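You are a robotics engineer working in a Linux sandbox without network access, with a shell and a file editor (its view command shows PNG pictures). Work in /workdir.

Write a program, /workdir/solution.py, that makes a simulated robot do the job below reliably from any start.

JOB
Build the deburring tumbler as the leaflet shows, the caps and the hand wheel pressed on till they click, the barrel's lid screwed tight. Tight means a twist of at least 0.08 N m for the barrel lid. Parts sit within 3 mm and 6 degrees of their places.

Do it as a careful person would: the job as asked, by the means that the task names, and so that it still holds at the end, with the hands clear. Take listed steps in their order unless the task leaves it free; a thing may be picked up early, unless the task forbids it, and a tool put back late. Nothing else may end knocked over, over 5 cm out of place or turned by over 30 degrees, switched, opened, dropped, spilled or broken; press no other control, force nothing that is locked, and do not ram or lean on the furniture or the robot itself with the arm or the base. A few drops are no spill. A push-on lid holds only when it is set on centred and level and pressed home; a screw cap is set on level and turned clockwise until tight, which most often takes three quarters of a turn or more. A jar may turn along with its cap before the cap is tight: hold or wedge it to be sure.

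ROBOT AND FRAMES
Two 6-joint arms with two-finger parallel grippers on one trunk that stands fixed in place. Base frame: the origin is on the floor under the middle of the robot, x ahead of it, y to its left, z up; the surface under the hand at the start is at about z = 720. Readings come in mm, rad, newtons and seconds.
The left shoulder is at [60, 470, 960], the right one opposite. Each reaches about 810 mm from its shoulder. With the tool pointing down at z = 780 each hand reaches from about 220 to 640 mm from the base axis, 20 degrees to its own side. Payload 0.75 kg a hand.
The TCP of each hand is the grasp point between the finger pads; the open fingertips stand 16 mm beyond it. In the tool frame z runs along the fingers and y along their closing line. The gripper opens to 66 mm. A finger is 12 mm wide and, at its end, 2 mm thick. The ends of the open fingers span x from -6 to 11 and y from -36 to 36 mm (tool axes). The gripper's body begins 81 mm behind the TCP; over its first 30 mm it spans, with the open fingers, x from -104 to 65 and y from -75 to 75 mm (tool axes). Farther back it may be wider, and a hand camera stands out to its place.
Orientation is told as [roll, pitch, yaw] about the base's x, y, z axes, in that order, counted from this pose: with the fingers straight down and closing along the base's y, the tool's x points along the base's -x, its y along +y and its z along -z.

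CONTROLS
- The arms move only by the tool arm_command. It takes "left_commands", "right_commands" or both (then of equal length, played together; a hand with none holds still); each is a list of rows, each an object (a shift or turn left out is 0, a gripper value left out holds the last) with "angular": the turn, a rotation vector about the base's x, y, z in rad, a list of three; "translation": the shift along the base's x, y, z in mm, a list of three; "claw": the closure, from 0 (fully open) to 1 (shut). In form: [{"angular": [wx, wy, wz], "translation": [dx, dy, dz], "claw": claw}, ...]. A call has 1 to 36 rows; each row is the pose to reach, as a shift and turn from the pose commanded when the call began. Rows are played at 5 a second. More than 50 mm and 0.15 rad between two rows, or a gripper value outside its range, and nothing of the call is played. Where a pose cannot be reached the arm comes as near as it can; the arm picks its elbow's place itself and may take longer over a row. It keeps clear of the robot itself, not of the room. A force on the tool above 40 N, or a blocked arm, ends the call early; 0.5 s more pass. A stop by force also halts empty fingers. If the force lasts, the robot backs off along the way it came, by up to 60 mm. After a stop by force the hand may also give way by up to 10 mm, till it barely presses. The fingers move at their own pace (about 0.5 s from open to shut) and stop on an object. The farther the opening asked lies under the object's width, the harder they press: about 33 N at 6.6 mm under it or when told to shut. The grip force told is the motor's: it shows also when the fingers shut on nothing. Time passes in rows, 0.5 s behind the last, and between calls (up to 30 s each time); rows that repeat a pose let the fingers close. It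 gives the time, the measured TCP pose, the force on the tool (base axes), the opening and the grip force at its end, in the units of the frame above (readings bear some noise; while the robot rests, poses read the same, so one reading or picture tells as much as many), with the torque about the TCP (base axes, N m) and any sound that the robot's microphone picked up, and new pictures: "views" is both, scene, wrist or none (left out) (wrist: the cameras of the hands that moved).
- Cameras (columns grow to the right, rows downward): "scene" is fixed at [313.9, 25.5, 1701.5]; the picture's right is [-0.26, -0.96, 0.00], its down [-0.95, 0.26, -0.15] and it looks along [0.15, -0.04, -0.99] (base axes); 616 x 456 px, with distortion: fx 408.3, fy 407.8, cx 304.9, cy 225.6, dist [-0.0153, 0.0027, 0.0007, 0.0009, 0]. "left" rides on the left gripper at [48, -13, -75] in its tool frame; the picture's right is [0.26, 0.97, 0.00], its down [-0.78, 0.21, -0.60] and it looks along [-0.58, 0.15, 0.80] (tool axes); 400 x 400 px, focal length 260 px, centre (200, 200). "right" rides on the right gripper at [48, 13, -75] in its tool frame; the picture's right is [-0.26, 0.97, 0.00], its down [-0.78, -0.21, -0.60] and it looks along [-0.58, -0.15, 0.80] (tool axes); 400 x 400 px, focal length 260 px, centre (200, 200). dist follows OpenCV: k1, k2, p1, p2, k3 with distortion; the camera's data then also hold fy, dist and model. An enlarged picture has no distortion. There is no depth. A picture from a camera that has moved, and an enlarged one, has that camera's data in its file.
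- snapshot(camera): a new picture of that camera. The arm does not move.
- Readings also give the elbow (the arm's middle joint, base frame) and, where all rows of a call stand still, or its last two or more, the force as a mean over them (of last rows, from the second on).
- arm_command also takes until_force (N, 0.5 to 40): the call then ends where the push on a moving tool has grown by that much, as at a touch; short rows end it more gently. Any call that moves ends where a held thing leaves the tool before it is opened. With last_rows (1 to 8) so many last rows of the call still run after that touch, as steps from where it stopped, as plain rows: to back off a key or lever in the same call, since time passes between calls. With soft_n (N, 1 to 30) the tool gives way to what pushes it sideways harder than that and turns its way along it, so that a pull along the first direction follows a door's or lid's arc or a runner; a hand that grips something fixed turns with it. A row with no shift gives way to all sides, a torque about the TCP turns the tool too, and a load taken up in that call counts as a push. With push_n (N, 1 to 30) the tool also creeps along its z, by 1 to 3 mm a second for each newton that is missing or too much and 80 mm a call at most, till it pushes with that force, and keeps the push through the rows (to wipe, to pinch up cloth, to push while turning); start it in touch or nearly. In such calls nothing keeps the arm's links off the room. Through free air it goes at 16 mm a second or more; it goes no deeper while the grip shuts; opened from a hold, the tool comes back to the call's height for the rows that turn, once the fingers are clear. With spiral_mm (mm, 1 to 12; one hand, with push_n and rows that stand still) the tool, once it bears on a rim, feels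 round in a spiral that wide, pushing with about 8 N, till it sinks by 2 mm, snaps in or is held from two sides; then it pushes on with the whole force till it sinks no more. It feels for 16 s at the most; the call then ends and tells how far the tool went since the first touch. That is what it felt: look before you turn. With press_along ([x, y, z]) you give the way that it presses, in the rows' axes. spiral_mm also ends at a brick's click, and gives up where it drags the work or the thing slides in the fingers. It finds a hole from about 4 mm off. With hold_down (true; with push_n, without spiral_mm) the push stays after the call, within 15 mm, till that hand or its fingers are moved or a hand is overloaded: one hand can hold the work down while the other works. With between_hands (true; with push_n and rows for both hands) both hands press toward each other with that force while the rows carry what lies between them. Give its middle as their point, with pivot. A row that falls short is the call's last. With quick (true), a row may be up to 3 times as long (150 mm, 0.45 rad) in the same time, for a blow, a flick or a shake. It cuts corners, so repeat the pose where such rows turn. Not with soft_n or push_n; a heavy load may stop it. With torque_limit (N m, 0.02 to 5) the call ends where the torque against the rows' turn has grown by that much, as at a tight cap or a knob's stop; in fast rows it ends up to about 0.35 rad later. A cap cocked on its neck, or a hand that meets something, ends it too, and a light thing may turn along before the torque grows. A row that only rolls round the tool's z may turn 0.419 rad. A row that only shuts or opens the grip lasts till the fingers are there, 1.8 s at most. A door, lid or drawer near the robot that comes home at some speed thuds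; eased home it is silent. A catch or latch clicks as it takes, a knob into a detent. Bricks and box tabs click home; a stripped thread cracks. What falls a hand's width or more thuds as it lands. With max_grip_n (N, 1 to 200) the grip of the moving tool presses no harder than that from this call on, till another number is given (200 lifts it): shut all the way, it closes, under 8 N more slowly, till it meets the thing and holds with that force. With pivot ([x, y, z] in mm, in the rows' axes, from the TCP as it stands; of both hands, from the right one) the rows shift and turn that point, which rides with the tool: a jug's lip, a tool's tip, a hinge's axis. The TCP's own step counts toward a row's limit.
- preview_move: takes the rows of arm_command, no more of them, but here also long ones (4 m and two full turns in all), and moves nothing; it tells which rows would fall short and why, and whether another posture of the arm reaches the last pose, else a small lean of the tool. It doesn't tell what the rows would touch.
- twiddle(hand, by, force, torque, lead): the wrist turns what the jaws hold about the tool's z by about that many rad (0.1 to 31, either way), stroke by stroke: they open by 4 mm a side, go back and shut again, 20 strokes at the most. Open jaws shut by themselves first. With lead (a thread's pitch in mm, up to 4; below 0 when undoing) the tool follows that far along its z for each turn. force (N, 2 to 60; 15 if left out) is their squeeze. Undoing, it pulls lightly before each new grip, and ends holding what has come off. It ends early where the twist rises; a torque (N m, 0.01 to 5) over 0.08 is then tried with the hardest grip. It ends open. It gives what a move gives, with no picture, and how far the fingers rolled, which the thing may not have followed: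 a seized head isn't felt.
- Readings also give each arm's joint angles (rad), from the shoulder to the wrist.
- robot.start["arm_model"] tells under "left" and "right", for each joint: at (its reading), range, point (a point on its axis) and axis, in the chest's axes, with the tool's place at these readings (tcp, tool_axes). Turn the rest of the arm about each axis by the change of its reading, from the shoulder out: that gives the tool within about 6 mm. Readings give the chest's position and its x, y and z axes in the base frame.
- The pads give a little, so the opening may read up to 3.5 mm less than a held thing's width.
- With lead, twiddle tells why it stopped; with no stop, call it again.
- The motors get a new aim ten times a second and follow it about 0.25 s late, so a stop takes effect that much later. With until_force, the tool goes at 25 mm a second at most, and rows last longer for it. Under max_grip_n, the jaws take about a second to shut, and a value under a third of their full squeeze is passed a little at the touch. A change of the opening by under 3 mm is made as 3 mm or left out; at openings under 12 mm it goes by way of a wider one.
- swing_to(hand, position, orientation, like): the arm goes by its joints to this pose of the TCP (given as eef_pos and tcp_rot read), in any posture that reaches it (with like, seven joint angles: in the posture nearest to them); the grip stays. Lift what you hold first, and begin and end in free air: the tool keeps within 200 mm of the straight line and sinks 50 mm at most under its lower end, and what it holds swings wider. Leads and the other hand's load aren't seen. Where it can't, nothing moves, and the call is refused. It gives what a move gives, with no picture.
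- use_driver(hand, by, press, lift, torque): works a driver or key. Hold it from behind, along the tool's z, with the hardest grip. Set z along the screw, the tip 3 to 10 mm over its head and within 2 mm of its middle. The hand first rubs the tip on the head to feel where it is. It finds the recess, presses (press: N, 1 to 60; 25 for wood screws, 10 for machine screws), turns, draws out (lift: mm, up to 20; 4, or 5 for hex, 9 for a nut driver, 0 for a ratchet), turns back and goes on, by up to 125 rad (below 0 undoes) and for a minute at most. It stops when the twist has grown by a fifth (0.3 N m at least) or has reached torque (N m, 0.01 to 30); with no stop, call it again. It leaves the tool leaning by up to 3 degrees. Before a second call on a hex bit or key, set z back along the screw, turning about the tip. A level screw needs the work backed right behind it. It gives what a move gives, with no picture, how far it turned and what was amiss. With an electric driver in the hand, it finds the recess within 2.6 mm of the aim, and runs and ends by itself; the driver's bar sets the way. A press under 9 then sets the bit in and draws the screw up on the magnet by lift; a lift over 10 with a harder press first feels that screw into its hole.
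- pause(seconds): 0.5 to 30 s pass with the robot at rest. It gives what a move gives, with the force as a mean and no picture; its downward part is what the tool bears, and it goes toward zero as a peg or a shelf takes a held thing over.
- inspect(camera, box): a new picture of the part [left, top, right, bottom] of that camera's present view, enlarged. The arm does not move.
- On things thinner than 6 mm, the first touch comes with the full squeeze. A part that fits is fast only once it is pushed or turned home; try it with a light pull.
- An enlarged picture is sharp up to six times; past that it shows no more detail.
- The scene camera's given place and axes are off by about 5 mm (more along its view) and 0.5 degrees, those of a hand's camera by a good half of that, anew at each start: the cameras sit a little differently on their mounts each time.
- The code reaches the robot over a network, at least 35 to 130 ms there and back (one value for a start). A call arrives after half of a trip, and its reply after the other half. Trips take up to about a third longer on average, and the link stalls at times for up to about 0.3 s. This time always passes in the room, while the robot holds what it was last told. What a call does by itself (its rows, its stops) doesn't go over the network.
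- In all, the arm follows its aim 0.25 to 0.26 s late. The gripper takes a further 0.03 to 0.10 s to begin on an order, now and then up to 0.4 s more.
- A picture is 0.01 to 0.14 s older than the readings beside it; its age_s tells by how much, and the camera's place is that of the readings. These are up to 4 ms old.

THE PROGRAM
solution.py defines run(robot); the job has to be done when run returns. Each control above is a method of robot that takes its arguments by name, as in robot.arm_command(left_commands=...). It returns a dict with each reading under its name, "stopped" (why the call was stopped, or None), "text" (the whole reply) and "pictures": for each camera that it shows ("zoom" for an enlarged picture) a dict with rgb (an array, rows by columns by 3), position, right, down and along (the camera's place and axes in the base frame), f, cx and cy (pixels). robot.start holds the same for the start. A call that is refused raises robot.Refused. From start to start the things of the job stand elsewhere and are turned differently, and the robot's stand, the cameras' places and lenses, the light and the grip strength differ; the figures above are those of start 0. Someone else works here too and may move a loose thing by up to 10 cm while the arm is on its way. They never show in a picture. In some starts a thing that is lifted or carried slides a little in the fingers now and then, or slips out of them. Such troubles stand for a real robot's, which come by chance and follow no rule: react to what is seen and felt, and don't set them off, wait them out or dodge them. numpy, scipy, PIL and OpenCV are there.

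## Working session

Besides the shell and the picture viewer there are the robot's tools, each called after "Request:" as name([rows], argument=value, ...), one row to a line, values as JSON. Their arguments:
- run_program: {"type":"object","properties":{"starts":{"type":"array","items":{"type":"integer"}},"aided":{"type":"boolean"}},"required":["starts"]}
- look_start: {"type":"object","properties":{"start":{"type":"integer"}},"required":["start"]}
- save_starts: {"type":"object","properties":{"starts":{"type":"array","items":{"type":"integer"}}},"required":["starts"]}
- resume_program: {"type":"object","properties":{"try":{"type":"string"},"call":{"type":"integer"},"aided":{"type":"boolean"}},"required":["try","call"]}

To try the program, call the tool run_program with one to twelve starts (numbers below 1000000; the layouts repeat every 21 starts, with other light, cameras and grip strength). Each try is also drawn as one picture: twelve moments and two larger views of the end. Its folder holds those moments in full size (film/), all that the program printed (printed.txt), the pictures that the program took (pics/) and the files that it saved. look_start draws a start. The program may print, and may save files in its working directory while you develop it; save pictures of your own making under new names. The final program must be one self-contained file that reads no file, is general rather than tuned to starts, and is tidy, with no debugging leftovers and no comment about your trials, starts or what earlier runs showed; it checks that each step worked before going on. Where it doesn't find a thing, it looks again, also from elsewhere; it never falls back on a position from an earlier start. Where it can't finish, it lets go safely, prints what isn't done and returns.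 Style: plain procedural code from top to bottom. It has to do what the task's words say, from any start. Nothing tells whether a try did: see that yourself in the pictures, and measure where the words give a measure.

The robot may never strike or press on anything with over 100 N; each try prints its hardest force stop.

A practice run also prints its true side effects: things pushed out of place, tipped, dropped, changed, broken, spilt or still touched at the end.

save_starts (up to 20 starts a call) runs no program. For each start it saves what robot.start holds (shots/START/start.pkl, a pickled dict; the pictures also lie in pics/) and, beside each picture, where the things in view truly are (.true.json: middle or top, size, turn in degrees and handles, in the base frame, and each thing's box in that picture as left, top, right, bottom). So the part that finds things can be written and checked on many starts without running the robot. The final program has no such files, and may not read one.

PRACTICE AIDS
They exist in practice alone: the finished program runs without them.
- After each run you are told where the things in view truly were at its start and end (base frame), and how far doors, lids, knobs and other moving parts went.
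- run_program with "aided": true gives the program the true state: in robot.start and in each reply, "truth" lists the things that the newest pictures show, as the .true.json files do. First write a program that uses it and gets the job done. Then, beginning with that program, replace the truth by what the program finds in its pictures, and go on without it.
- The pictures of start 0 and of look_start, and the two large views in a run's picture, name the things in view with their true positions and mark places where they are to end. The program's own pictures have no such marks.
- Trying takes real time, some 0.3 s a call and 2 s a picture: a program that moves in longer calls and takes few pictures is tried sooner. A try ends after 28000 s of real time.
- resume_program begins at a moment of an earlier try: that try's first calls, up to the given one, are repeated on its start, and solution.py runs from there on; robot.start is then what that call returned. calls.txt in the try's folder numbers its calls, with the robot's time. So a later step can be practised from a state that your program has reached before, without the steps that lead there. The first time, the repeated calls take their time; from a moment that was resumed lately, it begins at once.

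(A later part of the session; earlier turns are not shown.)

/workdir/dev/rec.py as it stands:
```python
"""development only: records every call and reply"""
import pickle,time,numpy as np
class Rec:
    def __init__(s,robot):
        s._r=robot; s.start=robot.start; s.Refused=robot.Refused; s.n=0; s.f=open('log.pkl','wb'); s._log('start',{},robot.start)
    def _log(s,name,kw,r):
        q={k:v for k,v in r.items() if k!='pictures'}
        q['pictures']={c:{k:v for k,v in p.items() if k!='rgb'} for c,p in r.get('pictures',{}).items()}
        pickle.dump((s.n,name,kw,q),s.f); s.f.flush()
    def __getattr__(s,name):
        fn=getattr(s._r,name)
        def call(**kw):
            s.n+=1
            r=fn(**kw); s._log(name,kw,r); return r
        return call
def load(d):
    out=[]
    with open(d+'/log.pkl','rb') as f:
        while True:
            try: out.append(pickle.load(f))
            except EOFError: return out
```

Request:
run_program(starts=[0,6,3,9,1,4], aided=true)

```text
start 0: the program ran to its end; ended at 1259 s after 928 calls; force stops 0; side effects: none; picture: runs/036_start0/film.png
truly, at the start (base frame, mm): chip pan middle [379.0, -64.0, 730.0], turned -126.0 degrees; bearing block middle [683.0, 98.0, 743.0], turned -109.0 degrees; bearing block middle [523.0, 125.0, 743.0], turned -179.0 degrees; bearing block middle [619.0, 89.0, 743.0], turned -125.0 degrees; bearing block middle [457.0, 10.0, 743.0], turned -121.0 degrees; drive roller middle [603.0, -161.0, 740.0], turned 140.0 degrees; idle roller middle [648.0, -185.0, 740.0], turned 140.0 degrees; tumbler barrel middle [656.0, -2.0, 769.0], turned 37.0 degrees; bearing cap middle [267.0, -239.0, 726.0], turned -147.0 degrees; bearing cap middle [300.0, -119.0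, 726.0], turned -108.0 degrees; bearing cap middle [317.0, -218.0, 726.0], turned -96.0 degrees; bearing cap middle [376.0, -181.0, 726.0], turned -143.0 degrees; hand wheel middle [364.0, -267.0, 729.0], turned 16.0 degrees; barrel lid middle [534.0, -291.0, 727.0], turned 32.0 degrees; tumbler base middle [491.0, -110.0, 730.0], turned -135.0 degrees; leaflet middle [710.0, -328.0, 853.0], turned -135.0 degrees
truly, at the end (base frame, mm): chip pan middle [490.0, -110.0, 740.0], turned -135.0 degrees; bearing block middle [558.0, -18.0, 740.0], turned 37.0 degrees; bearing block middle [557.0, -74.0, 753.0], turned -135.0 degrees; bearing block middle [425.0, -146.0, 753.0], turned -135.0 degrees; bearing block middle [456.0, -175.0, 753.0], turned -135.0 degrees; drive roller middle [471.0, -105.0, 762.0], turned 133.0 degrees; idle roller middle [506.0, -125.0, 767.0], turned 135.0 degrees; tumbler barrel middle [656.0, -2.0, 769.0], turned 37.0 degrees; bearing cap middle [456.0, -175.0, 773.0], turned 45.0 degrees; bearing cap middle [425.0, -145.0, 773.0], turned -135.0 degrees; bearing cap middle [574.0, -6.0, 733.0], turned -143.0 degrees; bearing cap middle [557.0, -74.0, 773.0], turned -135.0 degrees; hand wheel middle [384.0, -262.0, 729.0], turned 15.0 degrees; barrel lid middle [534.0, -291.0, 727.0], turned 32.0 degrees; leaflet middle [710.0, -328.0, 853.0], turned -135.0 degrees; tumbler base middle [492.0, -110.0, 730.0], turned -135.0 degrees
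Trouble: the pan is not seen at its place
Trouble: the cap 1 is not seen at its place
Trouble: the wheel does not go into its place
Trouble: the left fingers stopped at 0.0 mm, not at about 18
Trouble: the drive is not where it was
Trouble: the drive is not seen at its place
Trouble: the drive is not seen at its place
Trouble: no grip takes the block to its place
Trouble: no grip takes the block to its place
Trouble: no grip takes the block to its place
Trouble: no grip takes the block to its place
Trouble: no grip takes the block to its place
Trouble: no grip takes the block to its place
Trouble: no grip takes the block to its place
Trouble: no grip takes the block to its place
Not done: block, block, drive, cap, cap, wheel, barrel, lid

start 6: the program ran to its end; ended at 1258 s after 981 calls; force stops 0; side effects: none; picture: runs/036_start6/film.png
truly, at the start (base frame, mm): chip pan middle [417.0, -20.0, 730.0], turned -123.0 degrees; bearing block middle [522.0, 30.0, 743.0], turned -127.0 degrees; bearing block middle [533.0, 120.0, 743.0], turned -133.0 degrees; bearing block middle [623.0, 96.0, 743.0], turned -122.0 degrees; bearing block middle [583.0, -10.0, 743.0], turned -129.0 degrees; drive roller middle [566.0, -197.0, 740.0], turned 140.0 degrees; idle roller middle [611.0, -221.0, 740.0], turned 140.0 degrees; tumbler barrel middle [649.0, -44.0, 769.0], turned 34.0 degrees; bearing cap middle [251.0, -231.0, 726.0], turned -123.0 degrees; bearing cap middle [349.0, -80.0, 726.0], turned -97.0 degrees; bearing cap middle [313.0, -193.0, 726.0], turned -141.0 degrees; bearing cap middle [346.0, -149.0, 726.0], turned -168.0 degrees; hand wheel middle [396.0, -236.0, 729.0], turned 59.0 degrees; barrel lid middle [344.0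, -277.0, 727.0], turned 71.0 degrees; tumbler base middle [491.0, -110.0, 730.0], turned -135.0 degrees; roller rest middle [592.0, -204.0, 731.0], turned -130.0 degrees
truly, at the end (base frame, mm): chip pan middle [492.0, -109.0, 740.0], turned -135.0 degrees; bearing block middle [527.0, -44.0, 753.0], turned -135.0 degrees; bearing block middle [557.0, -74.0, 753.0], turned -135.0 degrees; bearing block middle [456.0, -175.0, 753.0], turned -135.0 degrees; bearing block middle [425.0, -146.0, 753.0], turned -135.0 degrees; drive roller middle [469.0, -103.0, 767.0], turned 135.0 degrees; idle roller middle [507.0, -124.0, 767.0], turned -45.0 degrees; tumbler barrel middle [493.0, -108.0, 799.0], turned 124.0 degrees; bearing cap middle [456.0, -175.0, 773.0], turned -135.0 degrees; bearing cap middle [425.0, -146.0, 773.0], turned -135.0 degrees; bearing cap middle [557.0, -74.0, 773.0], turned -135.0 degrees; bearing cap middle [527.0, -44.0, 773.0], turned -135.0 degrees; hand wheel middle [406.0, -166.0, 767.0], turned 135.0 degrees; barrel lid middle [525.0, -76.0, 797.0], turned 134.0 degrees; roller rest middle [592.0, -205.0, 731.0], turned -130.0 degrees; leaflet middle [710.0, -328.0, 853.0], turned -135.0 degrees
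Trouble: row 5 steps farther than a row can; nothing moved
Trouble: the cap 4 is not seen at its place
Trouble: the cap 2 is not seen at its place
Trouble: no grip takes the drive to its place
Trouble: no grip takes the drive to its place
Trouble: no grip takes the drive to its place
Trouble: no grip takes the drive to its place
Trouble: no grip takes the drive to its place
Trouble: no grip takes the drive to its place
Trouble: no grip takes the drive to its place
Trouble: no grip takes the drive to its place
Not done: drive, barrel, lid

start 3: the program ran to its end; ended at 840 s after 636 calls; force stops 0; side effects: none; picture: runs/036_start3/film.png
truly, at the start (base frame, mm): chip pan middle [430.0, -8.0, 730.0], turned -131.0 degrees; bearing block middle [564.0, 188.0, 743.0], turned -124.0 degrees; bearing block middle [559.0, 124.0, 743.0], turned -124.0 degrees; bearing block middle [494.0, 49.0, 743.0], turned -128.0 degrees; bearing block middle [515.0, 82.0, 743.0], turned -104.0 degrees; drive roller middle [583.0, -188.0, 740.0], turned 138.0 degrees; idle roller middle [627.0, -213.0, 740.0], turned 138.0 degrees; tumbler barrel middle [668.0, -62.0, 769.0], turned 80.0 degrees; bearing cap middle [241.0, -203.0, 726.0], turned -177.0 degrees; bearing cap middle [333.0, -40.0, 726.0], turned -140.0 degrees; bearing cap middle [291.0, -82.0, 726.0], turned -125.0 degrees; bearing cap middle [335.0, -110.0, 726.0], turned -161.0 degrees; hand wheel middle [386.0, -250.0, 729.0], turned 21.0 degrees; barrel lid middle [346.0, -299.0, 727.0], turned 53.0 degrees; tumbler base middle [491.0, -110.0, 730.0], turned -135.0 degrees; roller rest middle [608.0, -196.0, 731.0], turned -132.0 degrees
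truly, at the end (base frame, mm): chip pan middle [490.0, -110.0, 740.0], turned -135.0 degrees; bearing block middle [455.0, -176.0, 753.0], turned -135.0 degrees; bearing block middle [426.0, -145.0, 753.0], turned -135.0 degrees; bearing block middle [527.0, -44.0, 753.0], turned -135.0 degrees; drive roller middle [469.0, -102.0, 767.0], turned 135.0 degrees; idle roller middle [506.0, -125.0, 767.0], turned -45.0 degrees; tumbler barrel middle [496.0, -104.0, 798.0], turned 135.0 degrees; bearing cap middle [527.0, -44.0, 773.0], turned 45.0 degrees; bearing cap middle [426.0, -145.0, 773.0], turned -135.0 degrees; bearing cap middle [455.0, -176.0, 773.0], turned -135.0 degrees; bearing cap middle [557.0, -74.0, 773.0], turned -134.0 degrees; hand wheel middle [406.0, -165.0, 767.0], turned -45.0 degrees; barrel lid middle [397.0, -13.0, 727.0], turned 76.0 degrees; leaflet middle [710.0, -328.0, 853.0], turned -135.0 degrees; tumbler base middle [491.0, -110.0, 730.0], turned -135.0 degrees; roller rest middle [610.0, -197.0, 731.0], turned -132.0 degrees
Trouble: the pan is not seen at its place
Trouble: row 6 steps farther than a row can; nothing moved
Trouble: no grip takes the barrel to its place
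Trouble: no grip takes the barrel to its place
Trouble: no grip takes the barrel to its place
Trouble: no grip takes the barrel to its place
Trouble: no grip takes the barrel to its place
Trouble: no grip takes the barrel to its place
Not done: barrel, lid

start 9: the program ran to its end; ended at 1018 s after 758 calls; force stops 0; side effects: none; picture: runs/036_start9/film.png
truly, at the start (base frame, mm): chip pan middle [375.0, -38.0, 730.0], turned -149.0 degrees; bearing block middle [568.0, 115.0, 743.0], turned -160.0 degrees; bearing block middle [455.0, 80.0, 743.0], turned -139.0 degrees; bearing block middle [546.0, 16.0, 743.0], turned -127.0 degrees; bearing block middle [628.0, -33.0, 743.0], turned -157.0 degrees; drive roller middle [603.0, -135.0, 740.0], turned 131.0 degrees; idle roller middle [644.0, -166.0, 740.0], turned 131.0 degrees; tumbler barrel middle [648.0, 40.0, 769.0], turned 35.0 degrees; bearing cap middle [243.0, -228.0, 726.0], turned -135.0 degrees; bearing cap middle [261.0, -119.0, 726.0], turned -92.0 degrees; bearing cap middle [314.0, -273.0, 726.0], turned -122.0 degrees; bearing cap middle [348.0, -176.0, 726.0], turned -150.0 degrees; hand wheel middle [398.0, -236.0, 729.0], turned 66.0 degrees; barrel lid middle [396.0, -336.0, 727.0], turned 32.0 degrees; tumbler base middle [491.0, -110.0, 730.0], turned -135.0 degrees; roller rest middle [627.0, -147.0, 731.0], turned -139.0 degrees
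truly, at the end (base frame, mm): chip pan middle [492.0, -109.0, 740.0], turned -135.0 degrees; bearing block middle [527.0, -44.0, 753.0], turned -135.0 degrees; bearing block middle [557.0, -74.0, 753.0], turned -135.0 degrees; bearing block middle [455.0, -176.0, 753.0], turned -135.0 degrees; bearing block middle [425.0, -146.0, 753.0], turned -135.0 degrees; drive roller middle [468.0, -103.0, 767.0], turned 135.0 degrees; idle roller middle [506.0, -126.0, 767.0], turned -45.0 degrees; tumbler barrel middle [495.0, -106.0, 797.0], turned 135.0 degrees; bearing cap middle [455.0, -176.0, 773.0], turned 45.0 degrees; bearing cap middle [425.0, -146.0, 773.0], turned -135.0 degrees; bearing cap middle [557.0, -74.0, 773.0], turned 45.0 degrees; bearing cap middle [527.0, -44.0, 773.0], turned -135.0 degrees; hand wheel middle [404.0, -166.0, 767.0], turned 135.0 degrees; barrel lid middle [527.0, -74.0, 797.0], turned 135.0 degrees; tumbler base middle [491.0, -110.0, 730.0], turned -135.0 degrees; leaflet middle [724.0, -294.0, 853.0], turned -136.0 degrees
Trouble: the block 2 is no longer where it was
Trouble: the base is no longer where it was
Not done: nothing

start 1: the program ran to its end; ended at 169 s after 212 calls; force stops 0; side effects: none; picture: runs/036_start1/film.png
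truly, at the start (base frame, mm): chip pan middle [417.0, -24.0, 730.0], turned -139.0 degrees; bearing block middle [493.0, 60.0, 743.0], turned -160.0 degrees; bearing block middle [559.0, 113.0, 743.0], turned -155.0 degrees; bearing block middle [637.0, 132.0, 743.0], turned -101.0 degrees; bearing block middle [538.0, 42.0, 743.0], turned -110.0 degrees; drive roller middle [602.0, -129.0, 740.0], turned 135.0 degrees; idle roller middle [645.0, -157.0, 740.0], turned 135.0 degrees; tumbler barrel middle [628.0, 3.0, 769.0], turned 65.0 degrees; bearing cap middle [288.0, -267.0, 726.0], turned -162.0 degrees; bearing cap middle [324.0, -89.0, 726.0], turned -145.0 degrees; bearing cap middle [239.0, -137.0, 726.0], turned -129.0 degrees; bearing cap middle [331.0, -206.0, 726.0], turned -167.0 degrees; hand wheel middle [390.0, -230.0, 729.0], turned 65.0 degrees; barrel lid middle [475.0, -296.0, 727.0], turned 62.0 degrees; leaflet middle [669.0, -332.0, 853.0], turned -137.0 degrees; tumbler base middle [491.0, -110.0, 730.0], turned -135.0 degrees
truly, at the end (base frame, mm): chip pan middle [490.0, -109.0, 740.0], turned -135.0 degrees; bearing block middle [493.0, 60.0, 743.0], turned -160.0 degrees; bearing block middle [559.0, 113.0, 743.0], turned -155.0 degrees; bearing block middle [637.0, 132.0, 743.0], turned -101.0 degrees; bearing block middle [538.0, 42.0, 743.0], turned -110.0 degrees; drive roller middle [602.0, -129.0, 740.0], turned 135.0 degrees; idle roller middle [645.0, -157.0, 740.0], turned 135.0 degrees; tumbler barrel middle [628.0, 3.0, 769.0], turned 65.0 degrees; bearing cap middle [288.0, -267.0, 726.0], turned -162.0 degrees; bearing cap middle [324.0, -89.0, 726.0], turned -145.0 degrees; bearing cap middle [239.0, -137.0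, 726.0], turned -129.0 degrees; bearing cap middle [331.0, -206.0, 726.0], turned -167.0 degrees; hand wheel middle [390.0, -230.0, 729.0], turned 65.0 degrees; barrel lid middle [475.0, -296.0, 727.0], turned 62.0 degrees; leaflet middle [669.0, -332.0, 853.0], turned -137.0 degrees; tumbler base middle [491.0, -110.0, 730.0], turned -135.0 degrees
Trouble: the pan is not where it was
Trouble: the pan is not seen at its place
Trouble: no grip takes the pan to its place
Trouble: no grip takes the pan to its place
Trouble: no grip takes the pan to its place
Trouble: no grip takes the pan to its place
Trouble: no grip takes the pan to its place
Not done: pan, block, block, block, block, drive, idle, cap, cap, cap, cap, wheel, barrel, lid

start 4: the program ran to its end; ended at 988 s after 797 calls; force stops 0; side effects: barrel on the floor; picture: runs/036_start4/film.png
truly, at the start (base frame, mm): chip pan middle [360.0, -35.0, 730.0], turned -137.0 degrees; bearing block middle [620.0, 134.0, 743.0], turned -154.0 degrees; bearing block middle [493.0, 90.0, 743.0], turned -117.0 degrees; bearing block middle [579.0, 100.0, 743.0], turned -120.0 degrees; bearing block middle [550.0, 56.0, 743.0], turned -107.0 degrees; drive roller middle [629.0, -131.0, 740.0], turned 139.0 degrees; idle roller middle [674.0, -155.0, 740.0], turned 139.0 degrees; tumbler barrel middle [634.0, 6.0, 769.0], turned 60.0 degrees; bearing cap middle [288.0, -260.0, 726.0], turned -151.0 degrees; bearing cap middle [291.0, -114.0, 726.0], turned -119.0 degrees; bearing cap middle [298.0, -197.0, 726.0], turned -99.0 degrees; bearing cap middle [385.0, -202.0, 726.0], turned -131.0 degrees; hand wheel middle [543.0, -256.0, 729.0], turned 56.0 degrees; barrel lid middle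 [419.0, -288.0, 727.0], turned 34.0 degrees; tumbler base middle [491.0, -110.0, 730.0], turned -135.0 degrees; leaflet middle [703.0, -325.0, 853.0], turned -136.0 degrees
truly, at the end (base frame, mm): chip pan middle [491.0, -108.0, 740.0], turned -135.0 degrees; bearing block middle [455.0, -175.0, 753.0], turned -135.0 degrees; bearing block middle [558.0, -74.0, 753.0], turned -135.0 degrees; bearing block middle [528.0, -44.0, 753.0], turned -135.0 degrees; bearing block middle [425.0, -146.0, 753.0], turned -135.0 degrees; drive roller middle [470.0, -102.0, 767.0], turned 135.0 degrees; idle roller middle [506.0, -125.0, 767.0], turned 135.0 degrees; bearing cap middle [528.0, -44.0, 773.0], turned 45.0 degrees; bearing cap middle [425.0, -146.0, 773.0], turned -135.0 degrees; bearing cap middle [455.0, -175.0, 773.0], turned -135.0 degrees; bearing cap middle [558.0, -74.0, 773.0], turned -135.0 degrees; hand wheel middle [406.0, -164.0, 767.0], turned -45.0 degrees; barrel lid middle [419.0, -288.0, 727.0], turned 34.0 degrees; leaflet middle [703.0, -325.0, 853.0], turned -136.0 degrees; tumbler base middle [491.0, -110.0, 730.0], turned -135.0 degrees
Trouble: the block 4 is no longer where it was
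Trouble: the right arm did not get there: stopped in row 4 (right hand): the held thing left the tool; the commanded pose is now the measured one
Trouble: the pan is not seen at its place
Trouble: the base is no longer where it was
Trouble: the barrel is no longer where it was
Could not put the part back: the drive is no longer where it was
Trouble: the cap 2 is not seen at its place
Trouble: the cap 3 is not seen at its place
Trouble: the right arm did not get there: stopped in row 7 (right hand): the held thing left the tool; the commanded pose is now the measured one
Trouble: no barrel is to be seen
Trouble: no barrel is to be seen
Trouble: no barrel is to be seen
Trouble: no barrel is to be seen
Trouble: no barrel is to be seen
Not done: barrel, lid
```

```bash
cd /workdir; cp -r src bak/src_$(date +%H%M); ls; wc -l src/*; cat tools/sum.sh; cat tools/log.sh; cat tools/build.py; cat exp/full.py; cat dev/dev.py
```

```text
bak
calib.pkl
dev
exp
pics
runs
shots
solution.py
src
start0
tools
truth0.pkl
v
   86 src/a_math.py
  136 src/b_shapes.py
  220 src/c_vision.py
   88 src/d_arms.py
  230 src/e_world.py
  168 src/f_motion.py
  106 src/g_room.py
  169 src/h_planning.py
  178 src/i_handling.py
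  293 src/j_fitting.py
  184 src/k_finding.py
  163 src/l_job.py
 2021 total
#!/bin/bash
# short summary of each try of a run
for d in /workdir/runs/${1}_*; do echo "== $d $(tail -n 1 $d/calls.txt | cut -c1-20)"; grep -v " obs \|  fits" $d/dev.txt | grep "TROUBLE\|FAILED\| !! \|done \|Trace\|Error\|final\|END" | grep -v "heard: snap'\]$" | sed 's/np.float64//g; s/base \[491.0, -110.0, 730.0\] -135.0//; s/TRUE [a-z ]*//' | grep -v "done \(pan\|block\|cap\|drive\|idle\).*tilt 9\?[01] $" | cut -c1-${W:-170} | head -${2:-14}; done
#!/bin/bash
d=${2:-$(ls -d /workdir/runs/* | tail -n 1)}
echo $d; grep -v " obs " $d/dev.txt | sed 's/np.float64//g; s/base \[491.0, -110.0, 730.0\] -135.0//; s/ (0, 0, 0)//' | cut -c1-${W:-170} | tail -n ${1:-80}
import sys,glob
s=''.join(open(f).read() for f in sorted(glob.glob('/workdir/src/*.py')))
if len(sys.argv)>1: s+='\n'+open('/workdir/dev/dev.py').read()+'\n'+''.join(open(f).read()+'\n' for f in sys.argv[1:])
compile(s,'solution.py','exec')
open('/workdir/solution.py','w').write(s)
_run=run
_do_step=do_step
def do_step(todo):
    checkpoint(f"{[s is todo for s in STEPS].index(True):02d}{todo.part}_{S.robot.n}");_do_step(todo)
def run(robot):
    import traceback
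    try: _run(rec.Rec(robot))
    except Exception: say(traceback.format_exc());raise
    say('END',time.process_time())
"""development harness: loads the sources, records calls"""
import glob,sys,pickle,json,time,os
sys.path[:0]=['/workdir/dev','/workdir/tools']
from PIL import Image
import rec
np.set_printoptions(linewidth=200,suppress=True,precision=2)
BT=pose([491,-110,720],turn([0,0,-135*DEG]))
LOG=open('dev.txt','w') if '/runs/' in os.getcwd() else sys.stdout
def say(*a): print(f'[{getattr(S.robot,"n",0)}]',*a,file=LOG,flush=True)
def fmt(d): return str(np.r_[d[:3],d[3:]/DEG].round(2))
def overlay(view,items,blockers=(),k=2,gam=.8,col=(255,0,255),crop=None):
    im=cv2.resize((255*(np.clip(view.image,0,255)/255)**gam).astype(np.uint8),None,fx=k,fy=k,interpolation=cv2.INTER_CUBIC)
    A=[]
    for it in items:
        if isinstance(it,str): sh,pl,bl=S.things[it].shape,place(it),in_the_way(view,it)
        else: (sh,pl),bl=it,list(blockers)
        P=visible_edges(view,sh,pl,bl)[0]
        for u in project(view,P):
            cv2.circle(im,tuple(np.round(((u+.5)*k-.5)*16).astype(int)),8,col,-1,cv2.LINE_AA,4);A.append(u*k)
    if crop and A:
        A=np.array(A);lo=np.maximum(A.min(0)-crop,0).astype(int);hi=(A.max(0)+crop).astype(int);im=im[lo[1]:hi[1],lo[0]:hi[0]]
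    return im
def shot(view,names,tag='',k=2):
    view.place=place(view.camera+' camera')
    Image.fromarray(overlay(view,names,k=k)).save(f'o{S.robot.n:04d}{tag}.jpg',quality=88)
def from_truth(truth):
    """puts the parts where the truth says"""
    kinds={'chip pan':'pan','bearing block':'block','drive roller':'drive','idle roller':'idle','tumbler barrel':'barrel','bearing cap':'cap','hand wheel':'wheel','barrel lid':'lid','tumbler base':'base'}
    n={}
    for t in truth:
        k=kinds.get(t['name'])
        if not k: continue
        n[k]=n.get(k,0)+1;name=f'{k} {n[k]}' if k in('block','cap') else k
        c=np.array(t['centre']);R=turn(Z*t['yaw']*DEG)
        if k in('drive','idle'):
            a=turn(Z*(t['yaw']+90)*DEG)@X
            if a@BT[:3,0]<0:a=-a
            T=pose(c-a*(11 if k=='drive' else 0)-TABLE*Z,np.c_[Z,np.cross(a,Z),a]);sg=spread([.3,.6,.6],[.6,.1,.1])
        else: T=pose([c[0],c[1],0],R);sg=spread([.5,.5,.03],[.03,.03,.5])
        settle(name,'table',T,sg,SHAPES[k])
    for t in truth:
        if t['name']=='leaflet' and t['size'][0]>400:
            R=turn(Z*t['yaw']*DEG);settle('leaflet','table',pose(np.r_[t['centre'][:2],0]-R@Y*96.5,R),spread(1,.1),LEAFLET)
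    if 'leaflet' not in S.things: settle('leaflet','table',pose(apply(BT,[10,200,0])-TABLE*Z,BT[:3,:3]),spread(1,.1),LEAFLET)
    settle('edge','table',pose(apply(BT,[0,-200,0])-TABLE*Z,BT[:3,:3]),np.zeros(6))
    a,b=S.things['drive'].local,S.things['idle'].local;c=(a[:3,3]+b[:3,3])/2
    settle('rest','table',pose([c[0],c[1],0],turn(Z*heading(a[:3,2]))),spread(1,.1),REST)
def checkpoint(tag):
    d={k:v for k,v in S.__dict__.items() if k!='robot'};d['fitted']={n:[s is t for s in STEPS].index(True) for n,t in S.fitted.items()}
    for v in S.lenses.values(): v.maps={}
    pickle.dump((S.robot.n,d),open(f'cp_{tag}.pkl','wb'));say('checkpoint',tag)
def restore(robot,path):
    n,d=pickle.load(open(path,'rb'));S.sounds=[];S.__dict__.update(d);S.robot=robot;robot.n=n;S.fitted={n:STEPS[i] for n,i in S.fitted.items()}
    for name,t in S.things.items():
        k=name.split()[0]
        if k in SHAPES and t.shape: t.shape=SHAPES[k]
        if name.endswith('fingers'): t.shape=finger_shape(S.arms[k].width)
    if 'trunk' not in S.things: settle('trunk',None,pose([0,0,960]),np.zeros(6),TRUNK)
    if 'edge' not in S.things: settle('edge','table',pose(apply(BT,[0,-200,0])-TABLE*Z,BT[:3,:3]),np.zeros(6))
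_observe=observe
def observe(view,name,*a,**k):
    c=view.camera+' camera';A=place(name);rel=inverse(place(c))@A;sd=np.sqrt(np.diag(doubt(name,c)))
    sh=_observe(view,name,*a,**k)
    if 'fingers' not in name or (sh or 0)<.7: say('  obs',view.camera,int(view.focal),name,sh and round(sh,2),fmt(difference(place(name),place(c)@rel)),'sd',fmt(sd))
    view.seen=getattr(view,'seen',[])+[name]
    if '/runs/' in os.getcwd():
        if not hasattr(view,'n'): view.n=S.robot.n
        view.place=place(c);Image.fromarray(overlay(view,view.seen,k=2 if view.camera!='scene' else 2)).save(f'o{view.n:04d}.jpg',quality=85)
    return sh
def st(hand,T=None):
    r=S.readings
    return f"{hand} "+(fmt(difference(place(hand),T)) if T is not None else '')+f" F{r[hand+'_contact_force']} w{r[hand+'_grip_width']} g{r[hand+'_grip_force']} t{r['clock']}"
def extra(r): return [l for l in r['text'].split('\n') if not l.startswith(('left_','right_','clock','chest','truth','right joints','left joints','stops so far')) and l.strip()]
def inbase(name): return fmt(difference(inverse(place('base'))@place(name),np.eye(4)))

_command=command
def command(aims,claw=None,**o):
    r=_command(aims,claw,**o)
    e=extra(r)
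    if e or r['stopped']: say('   !!',r['stopped'],e)
    return r
def true(name):
    """the truth of the nearest thing, in the base's frame"""
    t=S.readings.get('truth') or []
    c=middle(name);b=[x for x in t if x['name']=='tumbler base']
    if not t: return ''
    x=min(t,key=lambda x:norm(np.array(x['centre'])-c))
    B=pose(np.array(b[0]['centre'])-10*Z,turn(Z*b[0]['yaw']*DEG)) if b else place('base')
    return f"TRUE {x['name']} {apply(inverse(B),x['centre']).round(1)} yaw {x['yaw']} tilt {x['tilt']} "+(f"base {b[0]['centre']} {b[0]['yaw']}" if b else '')
```

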